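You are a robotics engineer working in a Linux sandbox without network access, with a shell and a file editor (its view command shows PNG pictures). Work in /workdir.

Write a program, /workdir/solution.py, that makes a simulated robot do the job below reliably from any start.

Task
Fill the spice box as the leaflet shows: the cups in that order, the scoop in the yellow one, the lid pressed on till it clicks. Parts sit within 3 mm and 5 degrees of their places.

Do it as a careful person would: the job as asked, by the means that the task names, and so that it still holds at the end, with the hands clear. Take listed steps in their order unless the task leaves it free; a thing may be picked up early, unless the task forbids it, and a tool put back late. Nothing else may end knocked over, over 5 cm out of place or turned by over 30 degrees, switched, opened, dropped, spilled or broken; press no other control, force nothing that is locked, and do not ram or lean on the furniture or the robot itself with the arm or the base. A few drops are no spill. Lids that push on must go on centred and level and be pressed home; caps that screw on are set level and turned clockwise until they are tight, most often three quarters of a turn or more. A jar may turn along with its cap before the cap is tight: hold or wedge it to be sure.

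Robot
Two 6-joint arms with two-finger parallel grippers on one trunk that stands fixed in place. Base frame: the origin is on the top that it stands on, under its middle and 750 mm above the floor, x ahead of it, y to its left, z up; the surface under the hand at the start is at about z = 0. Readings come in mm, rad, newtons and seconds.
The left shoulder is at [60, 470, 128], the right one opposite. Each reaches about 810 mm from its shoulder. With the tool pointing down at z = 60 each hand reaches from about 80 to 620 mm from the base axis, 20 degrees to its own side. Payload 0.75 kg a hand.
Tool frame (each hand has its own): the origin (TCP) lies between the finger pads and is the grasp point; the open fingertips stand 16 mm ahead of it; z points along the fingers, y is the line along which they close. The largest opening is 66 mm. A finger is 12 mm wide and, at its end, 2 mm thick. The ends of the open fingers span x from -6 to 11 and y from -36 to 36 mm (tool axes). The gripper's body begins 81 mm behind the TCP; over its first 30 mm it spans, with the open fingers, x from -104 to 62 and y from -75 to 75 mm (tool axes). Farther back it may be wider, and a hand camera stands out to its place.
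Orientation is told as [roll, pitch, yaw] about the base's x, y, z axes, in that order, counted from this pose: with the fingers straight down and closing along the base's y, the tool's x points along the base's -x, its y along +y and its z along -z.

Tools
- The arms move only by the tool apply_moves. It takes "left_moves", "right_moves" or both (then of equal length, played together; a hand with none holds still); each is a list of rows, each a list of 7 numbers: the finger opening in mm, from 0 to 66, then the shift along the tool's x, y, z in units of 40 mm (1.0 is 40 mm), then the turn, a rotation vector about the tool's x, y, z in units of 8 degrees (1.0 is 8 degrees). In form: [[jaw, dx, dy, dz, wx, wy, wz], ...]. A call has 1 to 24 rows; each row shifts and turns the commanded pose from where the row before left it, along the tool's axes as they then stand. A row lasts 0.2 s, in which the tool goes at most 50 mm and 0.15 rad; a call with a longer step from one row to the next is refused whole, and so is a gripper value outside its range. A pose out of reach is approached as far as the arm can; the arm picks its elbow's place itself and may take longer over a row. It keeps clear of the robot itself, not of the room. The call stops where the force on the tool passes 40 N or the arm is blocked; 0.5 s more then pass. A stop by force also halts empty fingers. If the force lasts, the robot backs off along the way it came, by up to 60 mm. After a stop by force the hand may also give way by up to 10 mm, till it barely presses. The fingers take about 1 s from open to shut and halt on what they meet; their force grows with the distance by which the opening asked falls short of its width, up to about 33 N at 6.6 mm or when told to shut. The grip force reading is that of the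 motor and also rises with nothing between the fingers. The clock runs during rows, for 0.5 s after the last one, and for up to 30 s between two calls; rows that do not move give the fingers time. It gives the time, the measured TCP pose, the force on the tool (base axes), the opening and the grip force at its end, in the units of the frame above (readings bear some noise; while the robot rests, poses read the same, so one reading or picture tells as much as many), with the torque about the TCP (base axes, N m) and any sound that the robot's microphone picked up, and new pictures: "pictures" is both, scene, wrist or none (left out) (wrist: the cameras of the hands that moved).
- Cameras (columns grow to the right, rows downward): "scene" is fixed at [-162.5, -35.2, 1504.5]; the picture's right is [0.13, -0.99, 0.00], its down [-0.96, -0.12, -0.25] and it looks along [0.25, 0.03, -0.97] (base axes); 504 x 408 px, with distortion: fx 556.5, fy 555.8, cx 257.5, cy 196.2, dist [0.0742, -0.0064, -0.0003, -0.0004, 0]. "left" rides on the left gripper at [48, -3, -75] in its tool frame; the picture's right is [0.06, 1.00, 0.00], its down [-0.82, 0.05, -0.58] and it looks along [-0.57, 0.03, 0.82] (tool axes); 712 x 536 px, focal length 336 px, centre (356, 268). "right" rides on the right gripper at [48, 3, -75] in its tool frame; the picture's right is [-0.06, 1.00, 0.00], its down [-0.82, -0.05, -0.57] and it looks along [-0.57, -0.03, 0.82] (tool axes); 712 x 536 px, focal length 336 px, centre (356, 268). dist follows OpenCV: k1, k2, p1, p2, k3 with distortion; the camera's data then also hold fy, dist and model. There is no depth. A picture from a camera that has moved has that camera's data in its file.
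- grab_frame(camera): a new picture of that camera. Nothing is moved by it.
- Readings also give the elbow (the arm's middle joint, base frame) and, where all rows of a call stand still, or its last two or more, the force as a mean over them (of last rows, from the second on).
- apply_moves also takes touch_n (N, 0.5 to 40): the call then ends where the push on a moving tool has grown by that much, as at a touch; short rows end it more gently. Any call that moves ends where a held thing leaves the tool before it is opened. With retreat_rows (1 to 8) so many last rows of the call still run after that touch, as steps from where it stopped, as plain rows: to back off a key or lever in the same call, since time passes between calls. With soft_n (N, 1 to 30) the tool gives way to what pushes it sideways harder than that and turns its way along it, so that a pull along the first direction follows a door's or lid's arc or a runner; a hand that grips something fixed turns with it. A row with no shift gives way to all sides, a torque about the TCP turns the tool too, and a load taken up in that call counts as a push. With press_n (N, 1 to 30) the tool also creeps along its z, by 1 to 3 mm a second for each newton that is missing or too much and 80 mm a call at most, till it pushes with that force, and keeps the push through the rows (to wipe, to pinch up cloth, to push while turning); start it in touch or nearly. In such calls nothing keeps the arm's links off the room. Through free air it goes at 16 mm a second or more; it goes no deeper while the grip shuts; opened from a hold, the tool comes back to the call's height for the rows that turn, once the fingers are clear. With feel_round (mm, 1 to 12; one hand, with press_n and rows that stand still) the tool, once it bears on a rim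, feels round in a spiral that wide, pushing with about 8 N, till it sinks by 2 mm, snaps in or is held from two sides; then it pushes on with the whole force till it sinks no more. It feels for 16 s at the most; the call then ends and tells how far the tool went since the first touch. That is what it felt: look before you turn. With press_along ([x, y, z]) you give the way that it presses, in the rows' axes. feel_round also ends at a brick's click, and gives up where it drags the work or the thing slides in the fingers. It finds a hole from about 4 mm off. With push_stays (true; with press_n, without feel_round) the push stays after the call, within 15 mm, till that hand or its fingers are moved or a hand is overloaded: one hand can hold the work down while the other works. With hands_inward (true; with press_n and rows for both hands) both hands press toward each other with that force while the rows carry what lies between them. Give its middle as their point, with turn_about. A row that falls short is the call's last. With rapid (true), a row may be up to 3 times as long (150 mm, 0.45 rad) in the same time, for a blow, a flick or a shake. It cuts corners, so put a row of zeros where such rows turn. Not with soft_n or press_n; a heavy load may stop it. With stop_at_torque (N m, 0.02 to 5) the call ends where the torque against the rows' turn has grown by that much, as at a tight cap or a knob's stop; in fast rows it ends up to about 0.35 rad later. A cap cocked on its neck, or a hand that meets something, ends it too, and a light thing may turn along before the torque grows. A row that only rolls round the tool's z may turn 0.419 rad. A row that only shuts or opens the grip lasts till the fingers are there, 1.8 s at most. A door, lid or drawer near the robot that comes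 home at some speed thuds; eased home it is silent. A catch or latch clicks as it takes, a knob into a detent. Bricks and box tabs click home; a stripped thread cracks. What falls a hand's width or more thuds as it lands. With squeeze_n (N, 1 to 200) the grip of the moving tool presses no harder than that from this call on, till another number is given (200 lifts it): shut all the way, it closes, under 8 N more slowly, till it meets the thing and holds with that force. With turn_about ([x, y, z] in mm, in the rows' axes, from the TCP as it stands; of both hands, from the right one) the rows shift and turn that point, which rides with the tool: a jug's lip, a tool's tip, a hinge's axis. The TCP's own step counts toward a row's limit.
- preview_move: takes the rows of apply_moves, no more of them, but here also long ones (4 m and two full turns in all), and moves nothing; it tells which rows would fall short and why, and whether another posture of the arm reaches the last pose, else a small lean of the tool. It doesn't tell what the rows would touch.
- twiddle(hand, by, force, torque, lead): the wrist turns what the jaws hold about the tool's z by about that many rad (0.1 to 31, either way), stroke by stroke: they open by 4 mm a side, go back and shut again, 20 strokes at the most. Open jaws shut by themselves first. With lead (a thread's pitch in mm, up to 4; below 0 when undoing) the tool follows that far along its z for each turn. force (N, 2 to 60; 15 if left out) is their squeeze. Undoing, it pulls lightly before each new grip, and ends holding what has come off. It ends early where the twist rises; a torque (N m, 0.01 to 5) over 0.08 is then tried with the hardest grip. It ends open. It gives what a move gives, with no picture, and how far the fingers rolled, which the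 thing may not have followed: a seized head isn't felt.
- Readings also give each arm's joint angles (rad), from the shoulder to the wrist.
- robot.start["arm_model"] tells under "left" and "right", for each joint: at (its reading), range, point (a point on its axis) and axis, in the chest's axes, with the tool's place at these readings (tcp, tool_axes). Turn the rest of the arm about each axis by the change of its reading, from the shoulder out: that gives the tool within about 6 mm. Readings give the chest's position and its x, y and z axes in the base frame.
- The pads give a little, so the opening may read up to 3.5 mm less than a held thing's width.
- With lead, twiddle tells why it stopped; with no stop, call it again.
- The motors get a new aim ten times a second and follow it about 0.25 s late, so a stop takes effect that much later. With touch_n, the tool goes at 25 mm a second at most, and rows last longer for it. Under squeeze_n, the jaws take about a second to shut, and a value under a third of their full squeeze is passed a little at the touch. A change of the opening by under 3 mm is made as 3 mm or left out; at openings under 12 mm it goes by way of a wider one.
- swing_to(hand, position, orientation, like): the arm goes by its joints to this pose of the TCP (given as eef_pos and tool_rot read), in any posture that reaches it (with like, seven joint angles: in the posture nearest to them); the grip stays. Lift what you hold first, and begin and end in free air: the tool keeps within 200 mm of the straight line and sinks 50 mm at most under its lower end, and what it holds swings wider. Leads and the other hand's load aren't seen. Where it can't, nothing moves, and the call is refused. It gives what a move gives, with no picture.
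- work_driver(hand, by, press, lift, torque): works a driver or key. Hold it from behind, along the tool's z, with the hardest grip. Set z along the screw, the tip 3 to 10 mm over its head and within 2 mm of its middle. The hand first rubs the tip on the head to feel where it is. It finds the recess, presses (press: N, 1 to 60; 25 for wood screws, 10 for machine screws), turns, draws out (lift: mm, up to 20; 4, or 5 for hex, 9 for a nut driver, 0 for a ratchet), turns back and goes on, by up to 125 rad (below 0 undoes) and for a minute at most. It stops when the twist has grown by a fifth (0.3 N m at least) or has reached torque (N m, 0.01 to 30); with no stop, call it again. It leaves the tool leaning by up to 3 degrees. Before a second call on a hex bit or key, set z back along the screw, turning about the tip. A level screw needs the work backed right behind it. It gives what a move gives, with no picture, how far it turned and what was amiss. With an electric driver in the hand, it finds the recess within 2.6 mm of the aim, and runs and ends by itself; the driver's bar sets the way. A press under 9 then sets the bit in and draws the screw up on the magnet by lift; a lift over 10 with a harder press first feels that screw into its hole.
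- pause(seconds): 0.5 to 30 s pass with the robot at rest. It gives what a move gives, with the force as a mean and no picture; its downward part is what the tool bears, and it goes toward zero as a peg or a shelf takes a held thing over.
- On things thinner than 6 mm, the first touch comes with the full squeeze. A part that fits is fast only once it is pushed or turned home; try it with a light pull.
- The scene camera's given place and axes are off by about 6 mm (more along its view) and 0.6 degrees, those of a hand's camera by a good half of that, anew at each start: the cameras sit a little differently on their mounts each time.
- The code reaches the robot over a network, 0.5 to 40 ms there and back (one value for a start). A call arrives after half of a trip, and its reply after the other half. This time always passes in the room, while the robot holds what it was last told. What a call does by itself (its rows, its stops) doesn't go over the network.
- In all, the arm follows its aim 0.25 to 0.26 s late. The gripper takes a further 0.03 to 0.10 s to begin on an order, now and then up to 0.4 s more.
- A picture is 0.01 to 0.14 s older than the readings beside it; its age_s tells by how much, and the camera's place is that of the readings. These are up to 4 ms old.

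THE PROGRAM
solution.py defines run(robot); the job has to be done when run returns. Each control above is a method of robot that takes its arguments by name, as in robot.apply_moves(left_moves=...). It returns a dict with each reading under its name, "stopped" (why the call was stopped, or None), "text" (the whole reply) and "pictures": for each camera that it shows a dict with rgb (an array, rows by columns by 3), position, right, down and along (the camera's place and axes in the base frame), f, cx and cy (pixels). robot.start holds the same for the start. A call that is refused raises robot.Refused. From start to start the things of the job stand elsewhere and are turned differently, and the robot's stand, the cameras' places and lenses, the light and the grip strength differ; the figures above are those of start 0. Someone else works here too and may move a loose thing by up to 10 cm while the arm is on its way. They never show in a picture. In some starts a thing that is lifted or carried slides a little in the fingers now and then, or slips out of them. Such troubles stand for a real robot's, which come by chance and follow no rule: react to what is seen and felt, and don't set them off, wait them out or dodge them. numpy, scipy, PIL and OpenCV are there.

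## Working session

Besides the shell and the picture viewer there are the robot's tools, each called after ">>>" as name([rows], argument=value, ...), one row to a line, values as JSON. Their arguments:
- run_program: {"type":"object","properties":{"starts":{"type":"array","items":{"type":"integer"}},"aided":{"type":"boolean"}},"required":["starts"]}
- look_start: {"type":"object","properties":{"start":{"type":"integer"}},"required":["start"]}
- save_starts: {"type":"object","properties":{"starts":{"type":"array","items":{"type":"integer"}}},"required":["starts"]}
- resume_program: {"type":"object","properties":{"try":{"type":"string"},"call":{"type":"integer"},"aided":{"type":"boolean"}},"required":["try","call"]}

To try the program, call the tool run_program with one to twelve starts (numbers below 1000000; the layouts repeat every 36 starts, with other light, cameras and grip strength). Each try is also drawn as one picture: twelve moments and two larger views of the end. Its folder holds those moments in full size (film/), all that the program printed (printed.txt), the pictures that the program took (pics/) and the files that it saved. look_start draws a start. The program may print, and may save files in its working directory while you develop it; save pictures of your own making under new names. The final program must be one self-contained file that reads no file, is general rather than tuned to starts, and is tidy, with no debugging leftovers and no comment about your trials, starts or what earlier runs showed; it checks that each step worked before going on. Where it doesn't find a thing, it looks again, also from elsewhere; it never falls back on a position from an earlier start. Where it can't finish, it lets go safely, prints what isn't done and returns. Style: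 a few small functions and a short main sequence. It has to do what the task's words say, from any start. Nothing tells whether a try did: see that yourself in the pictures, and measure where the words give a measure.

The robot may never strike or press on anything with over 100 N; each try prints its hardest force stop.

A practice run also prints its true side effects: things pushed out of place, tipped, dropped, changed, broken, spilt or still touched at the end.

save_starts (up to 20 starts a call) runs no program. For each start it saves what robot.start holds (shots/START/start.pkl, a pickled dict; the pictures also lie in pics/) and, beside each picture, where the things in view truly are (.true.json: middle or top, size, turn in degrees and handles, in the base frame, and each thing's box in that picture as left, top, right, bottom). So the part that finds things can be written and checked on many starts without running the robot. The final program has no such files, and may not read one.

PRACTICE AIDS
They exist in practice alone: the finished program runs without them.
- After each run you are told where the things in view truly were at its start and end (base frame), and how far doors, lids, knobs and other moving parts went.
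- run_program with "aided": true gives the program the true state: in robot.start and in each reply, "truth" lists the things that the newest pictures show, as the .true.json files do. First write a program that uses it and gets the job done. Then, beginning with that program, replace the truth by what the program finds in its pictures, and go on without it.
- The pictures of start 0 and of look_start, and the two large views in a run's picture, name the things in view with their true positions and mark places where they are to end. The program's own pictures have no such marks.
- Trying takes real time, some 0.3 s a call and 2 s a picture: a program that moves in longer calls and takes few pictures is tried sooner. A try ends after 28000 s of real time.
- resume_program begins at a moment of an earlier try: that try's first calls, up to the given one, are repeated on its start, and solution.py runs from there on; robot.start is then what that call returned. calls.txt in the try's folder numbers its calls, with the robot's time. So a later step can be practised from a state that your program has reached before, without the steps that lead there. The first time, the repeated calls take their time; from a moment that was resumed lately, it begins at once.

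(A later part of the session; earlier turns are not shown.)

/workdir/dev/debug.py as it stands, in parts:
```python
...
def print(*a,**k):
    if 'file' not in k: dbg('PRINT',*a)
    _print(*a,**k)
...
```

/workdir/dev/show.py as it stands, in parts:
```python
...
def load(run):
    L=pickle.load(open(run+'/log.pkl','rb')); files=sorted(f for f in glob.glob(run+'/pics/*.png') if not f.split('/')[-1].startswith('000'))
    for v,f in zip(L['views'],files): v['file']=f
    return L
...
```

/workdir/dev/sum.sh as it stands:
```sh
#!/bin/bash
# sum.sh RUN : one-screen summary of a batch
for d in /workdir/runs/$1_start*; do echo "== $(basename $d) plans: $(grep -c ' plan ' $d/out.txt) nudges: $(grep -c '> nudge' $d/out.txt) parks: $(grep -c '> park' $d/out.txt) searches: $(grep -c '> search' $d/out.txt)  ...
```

>>> run_program(starts=[8,31,17,29,9,22,11,18], aided=true)

```text
start 8: the program ran to its end; ended at 760 s after 494 calls; force stops 0; side effects: none; picture: runs/020_start8/film.png
truly, at the start (base frame, mm): turmeric cup middle [102.0, -331.0, 20.0], turned -67.0 degrees; chilli cup middle [384.0, 256.0, 20.0], turned -27.0 degrees; salt cup middle [368.0, -438.0, 20.0], turned 101.0 degrees; cardamom cup middle [338.0, 146.0, 20.0], turned -119.0 degrees; lentil cup middle [96.0, 310.0, 20.0], turned -131.0 degrees; mustard cup middle [204.0, 254.0, 20.0], turned -81.0 degrees; cumin cup middle [130.0, 43.0, 20.0], turned 150.0 degrees; spice scoop middle [182.0, -403.0, 5.0], turned 78.0 degrees; spice box lid middle [363.0, -249.0, 18.0], turned -95.0 degrees; pan lid middle [570.0, 435.0, 106.0], turned -94.0 degrees; clear tub middle [570.0, 435.0, 50.0], turned -94.0 degrees; rice tin middle [231.0, -540.0, 23.0], turned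 -90.0 degrees; stew tin middle [361.0, -550.0, 23.0], turned -90.0 degrees; tiffin carrier middle [237.0, -680.0, 70.0], turned -90.0 degrees
truly, at the end (base frame, mm): turmeric cup middle [308.0, -30.0, 24.0], turned -127.0 degrees; chilli cup middle [366.0, -28.0, 24.0], turned -93.0 degrees; salt cup middle [337.0, -79.0, 24.0], turned -129.0 degrees; cardamom cup middle [279.0, -79.0, 24.0], turned -5.0 degrees; lentil cup middle [251.0, -28.0, 24.0], turned -38.0 degrees; mustard cup middle [281.0, 22.0, 24.0], turned 50.0 degrees; cumin cup middle [338.0, 21.0, 24.0], turned 40.0 degrees; spice scoop middle [308.0, -29.0, 36.0], turned -90.0 degrees; spice box lid middle [309.0, -29.0, 52.0], turned -50.0 degrees; pan lid middle [570.0, 435.0, 106.0], turned -94.0 degrees; stew tin middle [361.0, -550.0, 23.0], turned -90.0 degrees; clear tub middle [570.0, 435.0, 50.0], turned -94.0 degrees; rice tin middle [231.0, -540.0, 23.0], turned -90.0 degrees; tiffin lid middle [483.0, -605.0, 18.0], turned -90.0 degrees; dal tin middle [376.0, -680.0, 23.0], turned -90.0 degrees; tiffin carrier middle [237.0, -680.0, 70.0], turned -90.0 degrees
mustard: stopped in row 9 (left hand): the held thing left the tool; the commanded pose is now the measured one

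start 31: the program ran to its end; ended at 677 s after 431 calls; force stops 0; side effects: none; picture: runs/020_start31/film.png
truly, at the start (base frame, mm): turmeric cup middle [144.0, -81.0, 20.0], turned 120.0 degrees; chilli cup middle [90.0, 313.0, 20.0], turned -45.0 degrees; salt cup middle [194.0, -245.0, 20.0], turned -83.0 degrees; cardamom cup middle [158.0, 182.0, 20.0], turned -142.0 degrees; lentil cup middle [444.0, 261.0, 20.0], turned -158.0 degrees; mustard cup middle [157.0, 21.0, 20.0], turned 19.0 degrees; cumin cup middle [258.0, 145.0, 20.0], turned -179.0 degrees; spice scoop middle [113.0, -348.0, 5.0], turned -16.0 degrees; spice box lid middle [366.0, -233.0, 18.0], turned -90.0 degrees; spice box middle [310.0, -25.0, 23.0], turned -90.0 degrees; spice box leaflet middle [584.0, -25.0, 133.0], turned -90.0 degrees; pan lid middle [570.0, 435.0, 106.0], turned -94.0 degrees; clear tub middle [570.0, 435.0, 50.0], turned -94.0 degrees
truly, at the end (base frame, mm): turmeric cup middle [310.0, -25.0, 24.0], turned 105.0 degrees; chilli cup middle [367.0, -26.0, 24.0], turned -141.0 degrees; salt cup middle [339.0, -75.0, 24.0], turned -15.0 degrees; cardamom cup middle [282.0, -74.0, 24.0], turned 3.0 degrees; lentil cup middle [253.0, -25.0, 24.0], turned 22.0 degrees; mustard cup middle [282.0, 25.0, 24.0], turned 43.0 degrees; cumin cup middle [338.0, 25.0, 24.0], turned 131.0 degrees; spice scoop middle [311.0, -25.0, 36.0], turned -90.0 degrees; spice box lid middle [310.0, -25.0, 52.0], turned -90.0 degrees; pan lid middle [570.0, 435.0, 106.0], turned -94.0 degrees; stew tin middle [361.0, -550.0, 23.0], turned -90.0 degrees; clear tub middle [570.0, 435.0, 50.0], turned -94.0 degrees; rice tin middle [231.0, -540.0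, 23.0], turned -90.0 degrees; tiffin lid middle [483.0, -605.0, 18.0], turned -90.0 degrees; dal tin middle [376.0, -680.0, 23.0], turned -90.0 degrees; tiffin carrier middle [237.0, -680.0, 70.0], turned -90.0 degrees

start 17: the program ran to its end; ended at 695 s after 437 calls; force stops 0; side effects: none; picture: runs/020_start17/film.png
truly, at the start (base frame, mm): turmeric cup middle [297.0, -240.0, 20.0], turned 16.0 degrees; salt cup middle [137.0, -34.0, 20.0], turned -124.0 degrees; cardamom cup middle [203.0, 141.0, 20.0], turned 53.0 degrees; lentil cup middle [377.0, 141.0, 20.0], turned -84.0 degrees; mustard cup middle [115.0, 235.0, 20.0], turned 155.0 degrees; cumin cup middle [283.0, 252.0, 20.0], turned 15.0 degrees; spice scoop middle [459.0, -176.0, 5.0], turned 138.0 degrees; spice box lid middle [528.0, -350.0, 18.0], turned 118.0 degrees; spice box leaflet middle [529.0, 88.0, 133.0], turned -93.0 degrees; spice box middle [310.0, -25.0, 23.0], turned -90.0 degrees; stew tin middle [361.0, -550.0, 23.0], turned -90.0 degrees; rice tin middle [231.0, -540.0, 23.0], turned -90.0 degrees; pan lid middle [570.0, 435.0, 106.0], turned -94.0 degrees; clear tub middle [570.0, 435.0, 50.0], turned -94.0 degrees
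truly, at the end (base frame, mm): turmeric cup middle [307.0, -33.0, 24.0], turned 30.0 degrees; chilli cup middle [364.0, -32.0, 24.0], turned 77.0 degrees; salt cup middle [334.0, -81.0, 24.0], turned -9.0 degrees; cardamom cup middle [278.0, -83.0, 24.0], turned -178.0 degrees; lentil cup middle [248.0, -34.0, 24.0], turned -9.0 degrees; mustard cup middle [277.0, 18.0, 24.0], turned 180.0 degrees; cumin cup middle [334.0, 18.0, 24.0], turned -51.0 degrees; spice scoop middle [306.0, -32.0, 36.0], turned -89.0 degrees; spice box lid middle [306.0, -32.0, 52.0], turned 14.0 degrees; pan lid middle [570.0, 435.0, 106.0], turned -94.0 degrees; stew tin middle [361.0, -550.0, 23.0], turned -90.0 degrees; clear tub middle [570.0, 435.0, 50.0], turned -94.0 degrees; rice tin middle [231.0, -540.0, 23.0], turned -90.0 degrees; tiffin lid middle [483.0, -605.0, 18.0], turned -90.0 degrees; dal tin middle [376.0, -680.0, 23.0], turned -90.0 degrees; tiffin carrier middle [237.0, -680.0, 70.0], turned -90.0 degrees

start 29: the program ran to its end; ended at 768 s after 517 calls; force stops 0; side effects: none; picture: runs/020_start29/film.png
truly, at the start (base frame, mm): turmeric cup middle [138.0, 47.0, 20.0], turned -16.0 degrees; chilli cup middle [141.0, 253.0, 20.0], turned -23.0 degrees; salt cup middle [84.0, -335.0, 20.0], turned 21.0 degrees; cardamom cup middle [133.0, -100.0, 20.0], turned 137.0 degrees; lentil cup middle [196.0, 155.0, 20.0], turned -172.0 degrees; mustard cup middle [357.0, 124.0, 20.0], turned -54.0 degrees; cumin cup middle [287.0, 331.0, 20.0], turned -66.0 degrees; spice scoop middle [255.0, -426.0, 5.0], turned 138.0 degrees; spice box lid middle [336.0, -265.0, 18.0], turned -72.0 degrees; spice box middle [310.0, -25.0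, 23.0], turned -90.0 degrees; spice box leaflet middle [584.0, -25.0, 133.0], turned -90.0 degrees; pan lid middle [570.0, 435.0, 106.0], turned -94.0 degrees
truly, at the end (base frame, mm): turmeric cup middle [312.0, -25.0, 24.0], turned -31.0 degrees; chilli cup middle [368.0, -24.0, 24.0], turned -119.0 degrees; salt cup middle [339.0, -75.0, 24.0], turned 162.0 degrees; cardamom cup middle [282.0, -75.0, 24.0], turned 131.0 degrees; lentil cup middle [254.0, -26.0, 24.0], turned -108.0 degrees; mustard cup middle [282.0, 23.0, 24.0], turned -45.0 degrees; cumin cup middle [340.0, 25.0, 24.0], turned -138.0 degrees; spice scoop middle [312.0, -24.0, 36.0], turned -91.0 degrees; spice box lid middle [311.0, -25.0, 52.0], turned -42.0 degrees; pan lid middle [570.0, 435.0, 106.0], turned -94.0 degrees; stew tin middle [361.0, -550.0, 23.0], turned -90.0 degrees; clear tub middle [570.0, 435.0, 50.0], turned -94.0 degrees; rice tin middle [231.0, -540.0, 23.0], turned -90.0 degrees; tiffin lid middle [483.0, -605.0, 18.0], turned -90.0 degrees; dal tin middle [376.0, -680.0, 23.0], turned -90.0 degrees; tiffin carrier middle [237.0, -680.0, 70.0], turned -90.0 degrees
salt: stopped in row 6 (right hand): the held thing left the tool; the commanded pose is now the measured one

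start 9: the program ran to its end; ended at 655 s after 430 calls; force stops 0; side effects: none; picture: runs/020_start9/film.png
truly, at the start (base frame, mm): turmeric cup middle [137.0, -33.0, 20.0], turned 47.0 degrees; chilli cup middle [434.0, 146.0, 20.0], turned 102.0 degrees; salt cup middle [176.0, -301.0, 20.0], turned 77.0 degrees; cardamom cup middle [324.0, 133.0, 20.0], turned 55.0 degrees; lentil cup middle [442.0, 8.0, 20.0], turned -94.0 degrees; mustard cup middle [279.0, 293.0, 20.0], turned -149.0 degrees; cumin cup middle [209.0, 136.0, 20.0], turned -99.0 degrees; spice scoop middle [78.0, -298.0, 5.0], turned 90.0 degrees; spice box lid middle [352.0, -261.0, 18.0], turned -164.0 degrees; spice box middle [310.0, -25.0, 23.0], turned -90.0 degrees; spice box leaflet middle [584.0, -25.0, 133.0], turned -90.0 degrees; stew tin middle [361.0, -550.0, 23.0], turned -90.0 degrees; rice tin middle [231.0, -540.0, 23.0], turned -90.0 degrees; tiffin lid middle [483.0, -605.0, 18.0], turned -90.0 degrees
truly, at the end (base frame, mm): turmeric cup middle [312.0, -26.0, 24.0], turned 2.0 degrees; chilli cup middle [368.0, -27.0, 24.0], turned 111.0 degrees; salt cup middle [339.0, -76.0, 24.0], turned 145.0 degrees; cardamom cup middle [283.0, -77.0, 24.0], turned -159.0 degrees; lentil cup middle [254.0, -27.0, 24.0], turned -80.0 degrees; mustard cup middle [283.0, 25.0, 24.0], turned -173.0 degrees; cumin cup middle [341.0, 23.0, 24.0], turned -151.0 degrees; spice scoop middle [311.0, -25.0, 36.0], turned -89.0 degrees; spice box lid middle [311.0, -26.0, 52.0], turned -134.0 degrees; pan lid middle [570.0, 435.0, 106.0], turned -94.0 degrees; stew tin middle [361.0, -550.0, 23.0], turned -90.0 degrees; clear tub middle [570.0, 435.0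, 50.0], turned -94.0 degrees; rice tin middle [231.0, -540.0, 23.0], turned -90.0 degrees; tiffin lid middle [483.0, -605.0, 18.0], turned -90.0 degrees; dal tin middle [376.0, -680.0, 23.0], turned -90.0 degrees

start 22: the program ran to its end; ended at 692 s after 444 calls; force stops 0; side effects: none; picture: runs/020_start22/film.png
truly, at the start (base frame, mm): turmeric cup middle [311.0, 247.0, 20.0], turned -15.0 degrees; chilli cup middle [350.0, 412.0, 20.0], turned -127.0 degrees; salt cup middle [107.0, 142.0, 20.0], turned 173.0 degrees; cardamom cup middle [218.0, 259.0, 20.0], turned 163.0 degrees; lentil cup middle [95.0, 329.0, 20.0], turned -69.0 degrees; mustard cup middle [317.0, 328.0, 20.0], turned 87.0 degrees; cumin cup middle [405.0, 253.0, 20.0], turned 36.0 degrees; spice scoop middle [320.0, -120.0, 5.0], turned 118.0 degrees; spice box lid middle [139.0, -203.0, 18.0], turned 50.0 degrees; stew tin middle [361.0, -450.0, 23.0], turned -90.0 degrees; tiffin lid middle [483.0, -505.0, 18.0], turned -90.0 degrees; dal tin middle [376.0, -580.0, 23.0], turned -90.0 degrees; rice tin middle [231.0, -440.0, 23.0], turned -90.0 degrees; tiffin carrier middle [237.0, -580.0, 70.0], turned -90.0 degrees; pan lid middle [570.0, 535.0, 106.0], turned -94.0 degrees; clear tub middle [570.0, 535.0, 50.0], turned -94.0 degrees
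truly, at the end (base frame, mm): turmeric cup middle [310.0, 71.0, 24.0], turned -15.0 degrees; chilli cup middle [366.0, 71.0, 24.0], turned 33.0 degrees; salt cup middle [337.0, 21.0, 24.0], turned -163.0 degrees; cardamom cup middle [281.0, 22.0, 24.0], turned -70.0 degrees; lentil cup middle [252.0, 73.0, 24.0], turned -24.0 degrees; mustard cup middle [282.0, 121.0, 24.0], turned 67.0 degrees; cumin cup middle [339.0, 122.0, 24.0], turned 91.0 degrees; spice scoop middle [310.0, 72.0, 36.0], turned -90.0 degrees; spice box lid middle [310.0, 71.0, 52.0], turned -86.0 degrees; stew tin middle [361.0, -450.0, 23.0], turned -90.0 degrees; pan lid middle [570.0, 535.0, 106.0], turned -94.0 degrees; tiffin lid middle [483.0, -505.0, 18.0], turned -90.0 degrees; dal tin middle [376.0, -580.0, 23.0], turned -90.0 degrees; rice tin middle [231.0, -440.0, 23.0], turned -90.0 degrees; clear tub middle [570.0, 535.0, 50.0], turned -94.0 degrees; tiffin carrier middle [237.0, -580.0, 70.0], turned -90.0 degrees

start 11: the program ran to its end; ended at 710 s after 459 calls; force stops 0; side effects: none; picture: runs/020_start11/film.png
truly, at the start (base frame, mm): turmeric cup middle [43.0, -247.0, 20.0], turned 54.0 degrees; chilli cup middle [256.0, 316.0, 20.0], turned 23.0 degrees; salt cup middle [108.0, -66.0, 20.0], turned -170.0 degrees; cardamom cup middle [120.0, 73.0, 20.0], turned 114.0 degrees; lentil cup middle [308.0, 472.0, 20.0], turned 66.0 degrees; mustard cup middle [152.0, 294.0, 20.0], turned 67.0 degrees; cumin cup middle [406.0, 332.0, 20.0], turned 56.0 degrees; spice scoop middle [422.0, -99.0, 5.0], turned 22.0 degrees; spice box lid middle [384.0, -256.0, 18.0], turned 180.0 degrees; spice box middle [310.0, 75.0, 23.0], turned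 -90.0 degrees; spice box leaflet middle [584.0, 75.0, 133.0], turned -90.0 degrees; pan lid middle [570.0, 535.0, 106.0], turned -94.0 degrees; clear tub middle [570.0, 535.0, 50.0], turned -94.0 degrees; rice tin middle [231.0, -440.0, 23.0], turned -90.0 degrees
truly, at the end (base frame, mm): turmeric cup middle [311.0, 73.0, 24.0], turned -96.0 degrees; chilli cup middle [369.0, 74.0, 24.0], turned -99.0 degrees; salt cup middle [340.0, 25.0, 24.0], turned -161.0 degrees; cardamom cup middle [282.0, 23.0, 24.0], turned 121.0 degrees; lentil cup middle [253.0, 74.0, 24.0], turned 67.0 degrees; mustard cup middle [282.0, 123.0, 24.0], turned 78.0 degrees; cumin cup middle [339.0, 124.0, 24.0], turned 125.0 degrees; spice scoop middle [311.0, 73.0, 36.0], turned -89.0 degrees; spice box lid middle [310.0, 74.0, 52.0], turned 0.0 degrees; stew tin middle [361.0, -450.0, 23.0], turned -90.0 degrees; pan lid middle [570.0, 535.0, 106.0], turned -94.0 degrees; tiffin lid middle [483.0, -505.0, 18.0], turned -90.0 degrees; dal tin middle [376.0, -580.0, 23.0], turned -90.0 degrees; rice tin middle [231.0, -440.0, 23.0], turned -90.0 degrees; clear tub middle [570.0, 535.0, 50.0], turned -94.0 degrees; tiffin carrier middle [237.0, -580.0, 70.0], turned -90.0 degrees

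start 18: the program ran to its end; ended at 636 s after 410 calls; force stops 0; side effects: none; picture: runs/020_start18/film.png
truly, at the start (base frame, mm): turmeric cup middle [167.0, -171.0, 20.0], turned -37.0 degrees; chilli cup middle [382.0, 223.0, 20.0], turned -9.0 degrees; salt cup middle [153.0, 127.0, 20.0], turned 20.0 degrees; cardamom cup middle [274.0, 284.0, 20.0], turned 85.0 degrees; lentil cup middle [25.0, 189.0, 20.0], turned -142.0 degrees; mustard cup middle [342.0, 402.0, 20.0], turned -128.0 degrees; cumin cup middle [437.0, 360.0, 20.0], turned 144.0 degrees; spice scoop middle [493.0, -261.0, 5.0], turned -132.0 degrees; spice box lid middle [318.0, -145.0, 18.0], turned -90.0 degrees; spice box middle [310.0, 75.0, 23.0], turned -90.0 degrees; spice box leaflet middle [584.0, 75.0, 133.0], turned -90.0 degrees; pan lid middle [570.0, 535.0, 106.0], turned -94.0 degrees
truly, at the end (base frame, mm): turmeric cup middle [309.0, 74.0, 24.0], turned 113.0 degrees; chilli cup middle [368.0, 74.0, 24.0], turned -179.0 degrees; salt cup middle [338.0, 25.0, 24.0], turned 44.0 degrees; cardamom cup middle [280.0, 25.0, 24.0], turned -176.0 degrees; lentil cup middle [252.0, 74.0, 24.0], turned -53.0 degrees; mustard cup middle [281.0, 123.0, 24.0], turned -180.0 degrees; cumin cup middle [338.0, 123.0, 24.0], turned -162.0 degrees; spice scoop middle [310.0, 75.0, 36.0], turned -91.0 degrees; spice box lid middle [310.0, 74.0, 52.0], turned 165.0 degrees; stew tin middle [361.0, -450.0, 23.0], turned -90.0 degrees; pan lid middle [570.0, 535.0, 106.0], turned -94.0 degrees; tiffin lid middle [483.0, -505.0, 18.0], turned -90.0 degrees; dal tin middle [376.0, -580.0, 23.0], turned -90.0 degrees; rice tin middle [231.0, -440.0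, 23.0], turned -90.0 degrees; clear tub middle [570.0, 535.0, 50.0], turned -94.0 degrees; tiffin carrier middle [237.0, -580.0, 70.0], turned -90.0 degrees
lid: the fingers missed the lid
```

```bash
cd /workdir; dev/sum.sh 020; cat > dev/chk.py <<'E'
"""chk.py: reads pasted/true end lines from runs/NNN_*/ (if stored) """
E
ls runs/020_start18; grep -n -B14 -A12 "PRINT" runs/020_start18/out.txt | cut -c1-190
```

```text
== 020_start11 plans: 11 nudges: 0 parks: 1 searches: 0 snap at: press 18 snap
 710 #459 END turm[ 1. -1.] card[ 0.6 -1.4] salt[1.4 0.6] chil[1.8 0.] cumi[0.4 0.4] must[ 0.6 -0.6] lent[ 0.2 -0.] scoo[ 1. -1.] yaw -89 lid[0. 0.]
== 020_start17 plans: 9 nudges: 1 parks: 0 searches: 0 snap at: press 18 snap
 694 #437 END turm[ 1. -1.] card[ 0.6 -1.4] salt[-0.6 0.6] chil[0.8 0.] cumi[-0.6 0.4] must[-0.4 0.4] lent[-0.8 -2.] scoo[0. 0.] yaw -89 lid[0. 0.]
== 020_start18 plans: 10 nudges: 0 parks: 0 searches: 1 snap at: press 21 snap
 568 #365 PRINT lid: the fingers missed the lid
 636 #410 END turm[-1. 0.] card[-1.4 0.6] salt[-0.6 0.6] chil[0.8 0.] cumi[-0.6 -0.6] must[-0.4 -0.6] lent[-0.8 -0.] scoo[0. 1.] yaw -91 lid[0. 0.]
== 020_start22 plans: 10 nudges: 1 parks: 1 searches: 0 snap at: press 21 snap
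 692 #444 END turm[0. 0.] card[-0.4 0.6] salt[-1.6 -0.4] chil[-1.2 0.] cumi[0.4 1.4] must[0.6 0.4] lent[-0.8 2.] scoo[0. 1.] yaw -90 lid[0. 0.]
== 020_start29 plans: 13 nudges: 2 parks: 1 searches: 1 snap at: press 15 snap
 315 #184 PRINT salt: stopped in row 6 (right hand): the held thing left the tool; the commanded pose is now the measured one
 768 #517 END turm[1. 0.] card[-0.4 -0.4] salt[-0.6 -0.4] chil[-0.2 1.] cumi[0.4 0.4] must[-0.4 -1.6] lent[ 0.2 -1.] scoo[1. 1.] yaw -91 lid[0. 0.]
== 020_start31 plans: 10 nudges: 0 parks: 1 searches: 0 snap at: press 15 snap
 677 #431 END turm[0. 0.] card[0.6 0.6] salt[ 0.4 -0.4] chil[-0.2 -1.] cumi[-0.6 0.4] must[0.6 0.4] lent[ 0.2 -0.] scoo[1. 0.] yaw -90 lid[0. 0.]
== 020_start8 plans: 13 nudges: 0 parks: 2 searches: 1 snap at: press 18 snap
 454 #281 PRINT mustard: stopped in row 9 (left hand): the held thing left the tool; the commanded pose is now the measured one
 760 #494 END turm[-1. -1.] card[-1.4 -0.4] salt[-0.6 -0.4] chil[-0.2 1.] cumi[0.4 0.4] must[0.6 1.4] lent[-0.8 1.] scoo[-1. 0.] yaw -90 lid[0. 0.]
== 020_start9 plans: 9 nudges: 0 parks: 0 searches: 0 snap at: press 18 snap
 655 #430 END turm[1. 0.] card[ 0.6 -1.4] salt[-0.6 -0.4] chil[-0.2 -1.] cumi[ 1.4 -0.6] must[0.6 1.4] lent[ 0.2 -1.] scoo[0. 1.] yaw -89 lid[0. 0.]
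calls.txt
film
film.png
log.pkl
out.txt
pics
printed.txt
solution.py
423- 549 #352   > approach lid
424- 556 #354    follow  r 29 [ 319.9 -138.4  111. ] e [ 0.5 -0.8  1. ] x [ 1  1  2  3 -1 -1] --+-+- F [7.0, 11.3, -1.3]
425- 557 #356    look view 56 right
426- 557 #356    note lid[-0.8  2.5]
427- 559 #357    follow  r 6 [ 320.8 -139.3   70.2] e [ 0.5 -1.6  1.8] x [4 5 0 0 2 4] -+++-+ F [2.3, 2.5, 3.9]
428- 560 #359    look view 57 right
429- 560 #359    note lid[-0.4  2.6]
430- 562 #360    grip (48.0,) gap 47.9 0.0 [ 320.4 -139.7   68.6] F [-1.7, -3.8, 1.5]
431- 563 #361    follow ~ r 2 [ 320.7 -139.1   61.7] e [ 0.5 -1.2  1.1] x [ 4  1  3  6 -2  4] -+++-+ F [2.7, 2.2, 4.2]
432- 564 #362    follow ~ r 2 [ 318.5 -138.8   52.9] e [-0.6  0.8 -0.8] x [ 4  1 -1  2  0  2] -+++-+ F [3.6, 3.7, 2.3]
433- 565 #363    follow ~ r 2 [ 319.2 -138.1   46.1] e [0.4 0.6 1.1] x [ 4  3  1 -1 -1  2] -++--+ F [2.5, 3.4, 3.8]
434- 566 #364    follow ~ r 2 [ 319.2 -138.1   37.7] e [ 0.4  0.6 -0.4] x [ 4  3  1 -4  1  2] -++--+ F [0.4, 0.5, 2.6]
435- 566 #364    glide True miss [-0.3  0.6 -0.2] tilt [-0.6 -0.1 -0.1]
436- 568 #365   grip (0, 200) gap 0.0 25.5 [ 319.6 -138.5   37. ] F [1.5, 3.3, 3.6]
437: 568 #365   PRINT lid: the fingers missed the lid
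438- 569 #366   grip (28.5,) gap 29.0 0.1 [ 319.6 -138.8   36.5] F [2.2, 3.1, 3.5]
439- 569 #366   > search lid
440- 572 #367    follow  r 8 [ 319.3 -140.7  103.6] e [-1.7 -0.9 -1.4] x [ 1  1 -8  2  2  6] ----+- F [-1.6, 0.0, -6.3]
441- 573 #368    grip (66,) gap 66.0 0.1 [ 319.5 -140.3  104.9] F [0.3, 0.3, -5.4]
442- 577 #369    follow  r 18 [ 356.5 -173.9  252. ] e [-0.9 -0.3  2. ] x [ 1  4  1 -1 -3 -3] ---+-- F [-0.9, -0.8, -6.3]
443- 578 #371    look view 58 right
444- 578 #371    note lid[-0.6  3. ]
445- 578 #371   plan lid cost 2.6 right lean 24 flip False yaws [ 45. 300.] from [ 266. -187.    0.] to [308.  78.  34.]
446- 578 #371   > approach lid
447- 584 #372    follow  r 20 [ 269.8 -184.   111.7] e [ 0.2 -0.3  1.7] x [ 1  4  1 -1 -1  7] ++++-+ F [2.5, 1.5, 4.1]
448- 585 #374    look view 59 right
449- 585 #374    note lid[-0.6  2.8]
```

```bash
cd /workdir; cat > dev/bx.py <<'E'
import pickle,sys,glob
for d in sorted(glob.glob('/workdir/runs/%s_*'%sys.argv[1])):
    V=pickle.load(open(d+'/log.pkl','rb'))['views']; last=None; o=[]
    for v in V:
        t=v['truth'].get('box')
        if t and (t['centre'][:2],t['yaw'])!=last: last=(t['centre'][:2],t['yaw']); o.append('#%d %d,%d/%d'%(v['n'],*last[0],last[1]))
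    print(d[-11:],' '.join(o))
E
python3 dev/bx.py 020; python3 dev/bx.py 018; grep -n -E "> put_in|> nudge" runs/020_start17/out.txt | cut -c1-60 | tr '\n' ' '
```

```text
020_start11 #6 310,75/-90 #241 311,74/-91 #315 311,75/-90
020_start17 #6 310,-25/-90
020_start18 #6 310,75/-90 #126 311,75/-90 #315 310,75/-90
020_start22 #6 310,75/-90 #121 311,75/-90 #150 310,75/-90 #218 312,74/-91
020_start29 #6 310,-25/-90 #120 311,-25/-90 #239 310,-25/-90 #348 311,-25/-90
020_start31 #6 310,-25/-90 #235 311,-25/-90 #338 310,-25/-90
/020_start8 #6 311,-25/-90 #157 310,-25/-90
/020_start9 #6 310,-25/-90 #242 311,-25/-90
/018_start1 #6 310,25/-90 #223 311,25/-90 #309 310,25/-90 #376 311,25/-90
018_start17 #6 310,-25/-90 #125 311,-25/-90
018_start24 #6 311,-25/-90
018_start28 #6 310,-25/-90 #120 311,-25/-90
018_start29 #6 310,-25/-90 #126 311,-25/-90 #206 311,-26/-90
018_start31 #6 310,-25/-90 #268 311,-25/-90 #352 310,-25/-90
018_start32 #7 310,175/-90 #151 310,174/-90
018_start33 #6 310,75/-90 #124 311,75/-90 #198 311,73/-91
59: 156 #88  > put_in turmeric 105: 228 #121  > put_in cardamom 151: 279 #155  > put_in salt 203: 341 #197  > put_in chilli 248: 391 #230   > nudge salt 286: 427 #254  > put_in cumin 337: 480 #292  > put_in mustard 383: 523 #325  > put_in lentil 431: 568 #360  > put_in scoop 475: 626 #395  > put_in lid 
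```

View /workdir/runs/020_start17/film.png

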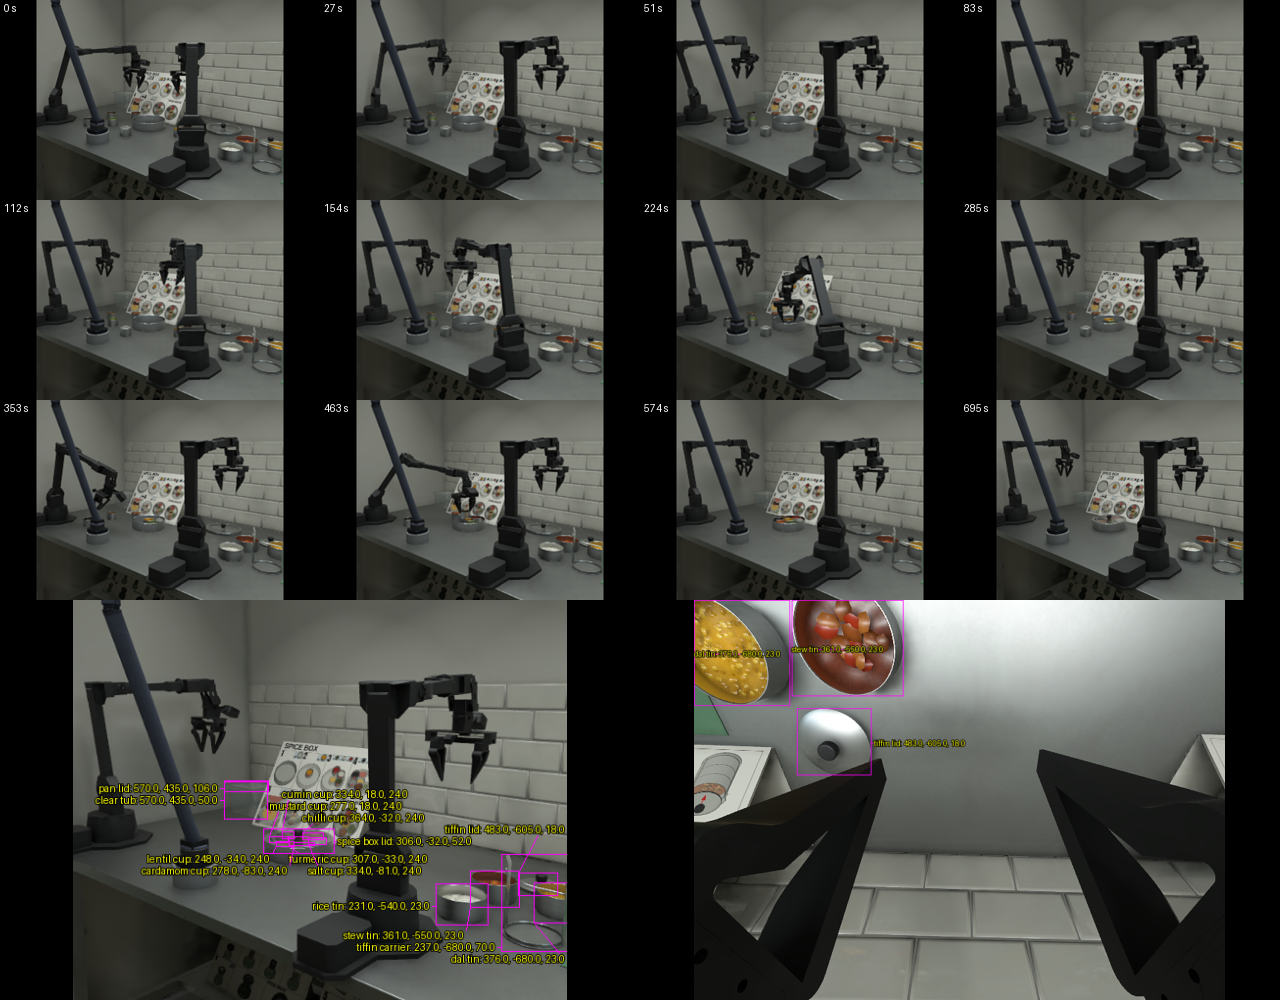

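```bash
cd /workdir; for s in 17 8 22; do tail -32 runs/020_start$s/out.txt | head -26 | cut -c1-170; echo; done
```

```text
 656 #413    follow ~ r 2 [ 520.5 -352.3   40. ] e [1.7 0.3 2. ] x [ 2  4 -4 -5 -4 -1] -++--+ F [0.5, 0.0, 2.9]
 657 #414    follow ~ r 2 [ 520.5 -352.7   39.8] e [ 1.9 -0.1 -0.2] x [ 3  4 -6 -6  8 -1] -+--++ F [3.7, 2.6, 2.3]
 658 #415    follow ~ r 2 [ 518.4 -353.8   37.5] e [-0.4 -0.6 -0.5] x [ 3  2 -5 -3  5 -2] -++--+ F [3.2, 1.2, 1.4]
 658 #415    glide True miss [-0.2 -0.6 -0.5] tilt [-0.2 -0.7  0.3]
 659 #416   grip (0, 200) gap 22.9 31.1 [ 517.6 -353.8   36.6] F [5.4, 1.8, 5.4]
 662 #417   follow  r 8 [ 514.7 -355.4  103.1] e [-3.2 -0.7  0.4] x [  3  10 -13  -3   2  -2] ---++- F [-0.5, 0.9, -6.7]
 668 #419   follow  r 27 [308.1 -27.4 102.7] e [-2.8 -0.6  0.1] x [  2  13 -24  -2   9   3] ++-+++ F [-8.9, -17.4, -5.4]
 670 #420   follow  r 4 [307.9 -25.5  92.8] e [-1.3  0.5  1.2] x [ -1   8 -11   1   4   1] +++--+ F [2.8, 3.9, 3.3]
 670 #420   > line_up lid
 671 #422    look view 61 right
 671 #422    fit 192 reach 20 at [305.41 -28.57  56.4 ] shift [-0.43  0.3   0.63] tilt [-1.2 -0.2  0. ] score 0.49 seen 0.40
 671 #422    fit 432 reach 14 at [306.68 -26.48   1.58] shift [-0.48  1.27  1.58] tilt [-0.2  0.3  0. ] score 0.44 seen 0.58
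 671 #422    fit 96 reach 8 at [307.22 -26.25   2.31] shift [0.54 0.23 0.72] tilt [0. 0. 0.] score 0.40 seen 0.47
 672 #423   follow ~ r 2 [309.9 -24.4  90. ] e [-0.1 -0.6 -2.4] x [  0   4 -14  -1   6  -1] -+-+-+ F [-9.4, -15.8, -3.6]
 673 #424   follow ~ r 2 [310.3 -23.9  84.4] e [ 0.7 -0.5  0.3] x [  1   3 -10   0   5  -1] -+++-+ F [3.7, 4.9, 2.6]
 674 #425   follow ~ r 2 [309.4 -24.3  79.5] e [-0.   0.1  1.1] x [ 1  2 -4  0 -1 -4] -+++-- F [2.7, 4.3, 2.6]
 676 #426   follow ~ r 2 [309.9 -23.6  75.2] e [ 0.9 -0.   0.4] x [ 1  0  1  0 -3 -4] -+++-- F [2.1, 4.7, 3.2]
 677 #427   follow ~ r 2 [309.1 -23.9  72.9] e [ 0.   0.6 -2.3] x [ 0  0 -7 -1  7 -4] -++++- F [9.7, 18.7, 9.4]
 677 #427   glide True miss [-0.5  0.4 -1.9] tilt [-0.3  0.2  0.2]
 677 #427   glide True miss [-0.5  0.4  0.6] tilt [-0.3  0.2  0.2]
 678 #428   press 6  [308.9 -24.   72.9] F [6.9, 12.4, 11.1] [1057.2  763.8  921.5   45.  1608.5    9.3]
 680 #429   press 9  [308.5 -25.   72.8] F [10.7, 20.2, 14.5] [1057.1  754.3  938.7   44.5 1596.4    9.1]
 681 #430   press 12  [307.  -27.1  72.8] F [0.7, -0.9, 8.7] [1057.5  743.   959.4   44.6 1587.7    9.1]
 682 #431   press 15  [306.3 -28.6  72.6] F [6.8, 12.2, 13.7] [1057.2  733.6  977.    45.1 1577.6    9.5]
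 684 #432   !! heard snap
 684 #432   press 18 snap [305.1 -30.6  71.8] F [9.6, 17.0, 18.3] [1057.3  724.   997.3   45.1 1567.2    9.4]

 724 #468    fit 432 reach 14 at [313.11 -21.11  -0.15] shift [-0.39  0.7  -0.15] tilt [-0.2  0.4  0. ] score 0.47 seen 0.55
 724 #468    fit 96 reach 8 at [313.8  -20.96  -1.51] shift [ 0.69  0.15 -1.36] tilt [0. 0. 0.] score 0.51 seen 0.42
 726 #469   follow ~ r 2 [313.8 -23.3  88.5] e [-0.1 -0.8  1.4] x [  1   1 -13   2  -2   3] -+---- F [-4.7, -6.6, -1.4]
 727 #470   follow ~ r 2 [313.2 -21.4  83.9] e [1.3 0.7 1.4] x [  0   6 -17   0   8   5] -+++-- F [0.6, 2.0, 2.5]
 728 #471   follow ~ r 2 [313.  -23.9  81.9] e [-1.1 -0.4 -2. ] x [  0   3 -17   1   5   5] -+--+- F [-7.3, -12.2, -3.1]
 729 #472   follow ~ r 2 [313.8 -22.4  81.8] e [ 0.5 -0.3 -0.1] x [ 1 -2 -9  2 -2  5] -+-+-- F [-8.0, -12.2, -3.0]
 730 #473   follow ~ r 2 [313.3 -22.7  75.9] e [ 0.1 -0.1  0.1] x [  1  -2 -10   2  -1   6] -+++-- F [2.0, 4.0, 1.8]
 731 #474   follow ~ r 2 [313.8 -22.3  74.6] e [ 0.7 -0.2  1.8] x [ 1 -1 -5  2 -4  6] -+++-- F [0.9, 2.2, 1.8]
 732 #475   follow ~ r 2 [312.9 -23.2  71.9] e [-0.5  0.2 -2.7] x [  1  -1 -14   2   5   5] -++++- F [0.1, 2.1, 1.8]
 732 #475   glide True miss [-0.4 -0.4 -0.9] tilt [ 0.4  0.1 -0.1]
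 733 #476   follow ~ r 2 [312.9 -23.2  71.9] e [-0.5  0.1  1.6] x [  1   1 -13   1   1   5] -+++-- F [-5.0, -6.9, -0.7]
 734 #477   follow ~ r 2 [312.8 -23.1  71.8] e [-0.5  0.2  1.5] x [  1   4 -12   0  -4   5] -+++-- F [-2.9, -3.0, 3.7]
 736 #478   follow ~ r 2 [312.9 -23.   71.7] e [-0.3  0.1  1.4] x [  1   5 -10  -1  -8   5] -+++-- F [-5.5, -7.4, 4.2]
 737 #479   follow ~ r 2 [313.1 -22.7  71.7] e [ 0.4 -0.   1.5] x [  1   5  -5  -1 -13   5] -+++-- F [-3.6, -6.2, 4.5]
 738 #480   follow ~ r 2 [313.4 -22.3  71.4] e [ 0.6 -0.   1.1] x [  1   6  -3  -1 -13   5] -+++-- F [-0.1, 1.0, 11.1]
 739 #481   follow ~ r 2 [313.6 -22.   71.3] e [0.9 0.1 1. ] x [  1   8  -2  -2 -10   7] -+++-- F [1.0, 4.3, 15.3]
 740 #482   follow ~ r 2 [313.5 -21.9  71.4] e [0.9 0.3 0.1] x [ 2 11 -8 -4  2  7] -++++- F [-1.5, -1.1, 10.0]
 741 #483   follow ~ r 2 [313.5 -22.1  71.5] e [0.8 0.1 1.2] x [ 1 12 -6 -4  2  7] -+--+- F [-7.1, -11.2, 3.9]
 742 #484   follow ~ r 2 [313.6 -22.4  71.3] e [ 0.5 -0.1  1. ] x [ 1 15 -8 -3  7  7] -++-+- F [4.6, 10.7, 14.2]
 742 #484   glide True miss [0.4 0.6 1. ] tilt [ 0.5 -0.3 -0.2]
 744 #485   press 6  [313.2 -23.2  71.7] F [6.9, 13.4, 14.0] [1051.2  606.3 1196.5  -20.5 1364.6 -104.5]
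 745 #486   press 9  [312.9 -23.4  71.6] F [6.8, 14.1, 15.2] [1050.9  600.  1207.8  -18.9 1352.8 -106. ]
 746 #487   press 12  [312.7 -23.8  71.1] F [7.1, 14.5, 16.7] [1050.8  595.  1218.4  -18.7 1342.3 -106. ]
 748 #488   press 15  [311.7 -25.3  70.4] F [2.0, 6.2, 13.5] [1051.1  585.5 1237.3  -19.1 1328.  -105.8]
 749 #489   !! heard snap
 749 #489   press 18 snap [310.7 -27.1  68.8] F [7.8, 16.5, 19.4] [1050.5  579.6 1253.3  -17.4 1317.9 -106.1]

 655 #419    look view 64 right
 655 #419    fit 192 reach 20 at [316.36  74.48  56.05] shift [-0.07  0.1   0.24] tilt [-0.6 -0.6  0. ] score 0.66 seen 0.42
 655 #419    fit 432 reach 14 at [314.9   75.14   1.27] shift [-0.26 -0.1   1.27] tilt [-0.1 -0.   0. ] score 0.62 seen 0.56
 655 #419    fit 96 reach 8 at [315.82  75.14   0.76] shift [ 0.92  0.   -0.51] tilt [0. 0. 0.] score 0.47 seen 0.51
 657 #420   follow ~ r 2 [316.9  70.1  92.4] e [-0.5 -0.6  0.8] x [  1   1   6   7 -10  -4] --++-- F [1.7, 3.2, -4.0]
 658 #421   follow ~ r 2 [316.9  71.5  88.5] e [0.7 0.2 2.1] x [  2   1  12   6 -13  -6] --++-- F [11.0, 16.4, -0.1]
 659 #422   follow ~ r 2 [316.1  69.8  80. ] e [-1.1  0.  -2.5] x [ 2  7 -9  2  2  4] --++-- F [11.6, 18.5, -1.2]
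 660 #423   follow ~ r 2 [316.6  70.8  76.1] e [-0.1  0.2  2.2] x [ 3  2 -6  0 -2  4] -+-+-- F [-7.1, -10.5, -1.4]
 661 #424   follow ~ r 2 [316.6  71.5  72.6] e [ 0.5  0.4 -0.9] x [  2   4 -14  -1   9   5] -+++-- F [4.7, 7.8, 7.4]
 662 #425   follow ~ r 2 [316.5  71.2  73.2] e [0.2 0.5 0.5] x [  2   3 -11  -3   7   1] -+--+- F [-9.9, -12.5, -3.1]
 662 #425   glide True miss [-0.5  0.4 -0.3] tilt [-0.  -0.1  0.4]
 664 #426   follow ~ r 2 [316.5  71.   72.7] e [0.  0.3 1.7] x [ 1  3 -5 -2  1 -5] -++--- F [-1.5, -0.3, 2.8]
 665 #427   follow ~ r 2 [316.5  71.   72.5] e [ 0.1 -0.   1.4] x [ 1  3 -1 -3 -4 -3] -++--- F [6.0, 10.3, 10.1]
 666 #428   follow ~ r 2 [316.8  71.4  72.4] e [ 0.4 -0.   1.3] x [ 2  5  1 -3 -4 -1] -++--- F [5.2, 8.6, 9.6]
 667 #429   follow ~ r 2 [316.7  71.6  72.4] e [0.6 0.4 1.3] x [ 1  5  3 -5 -4 -1] -++--- F [3.6, 6.1, 9.5]
 668 #430   follow ~ r 2 [316.8  71.6  72.4] e [0.7 0.4 1.4] x [  2   8   2 -10   0   1] -++--- F [5.0, 8.8, 10.6]
 669 #431   follow ~ r 2 [316.7  71.7  72.4] e [0.7 0.5 1.4] x [  2  10   1 -13   4  -1] -+--+- F [-1.8, 1.1, 7.3]
 670 #432   follow  r 1 [316.5  71.   72.6] e [-0.7 -0.2  0.2] x [ 0  0  1  2 -5  0] -+--+- F [-6.8, -9.0, -0.3]
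 670 #432   glide True miss [-0.3  0.3  1.6] tilt [-0.1 -0.1 -0.2]
 672 #433   press 6  [316.2  70.7  72.4] F [9.2, 14.9, 10.9] [ 994.   800.5  921.6  425.4 1254.8 1961.8]
 673 #434   press 9  [316.2  70.6  72.4] F [9.0, 14.6, 11.9] [ 992.5  800.   923.8  430.6 1253.2 1960.5]
 674 #435   press 12  [316.1  70.5  72.2] F [10.2, 17.6, 14.4] [ 991.6  797.7  930.   434.4 1248.2 1959.8]
 676 #436   press 15  [316.1  70.2  72. ] F [11.0, 18.4, 15.4] [ 988.   790.5  947.8  448.9 1233.7 1950.4]
 677 #437   press 18  [315.4  69.2  71.9] F [12.0, 18.8, 16.2] [ 985.7  778.4  973.8  460.5 1214.6 1942.6]
 678 #438   !! heard snap
 678 #438   press 21 snap [315.   68.1  71. ] F [11.7, 17.4, 18.0] [ 982.   772.2  991.9  474.5 1203.3 1936.4]
```

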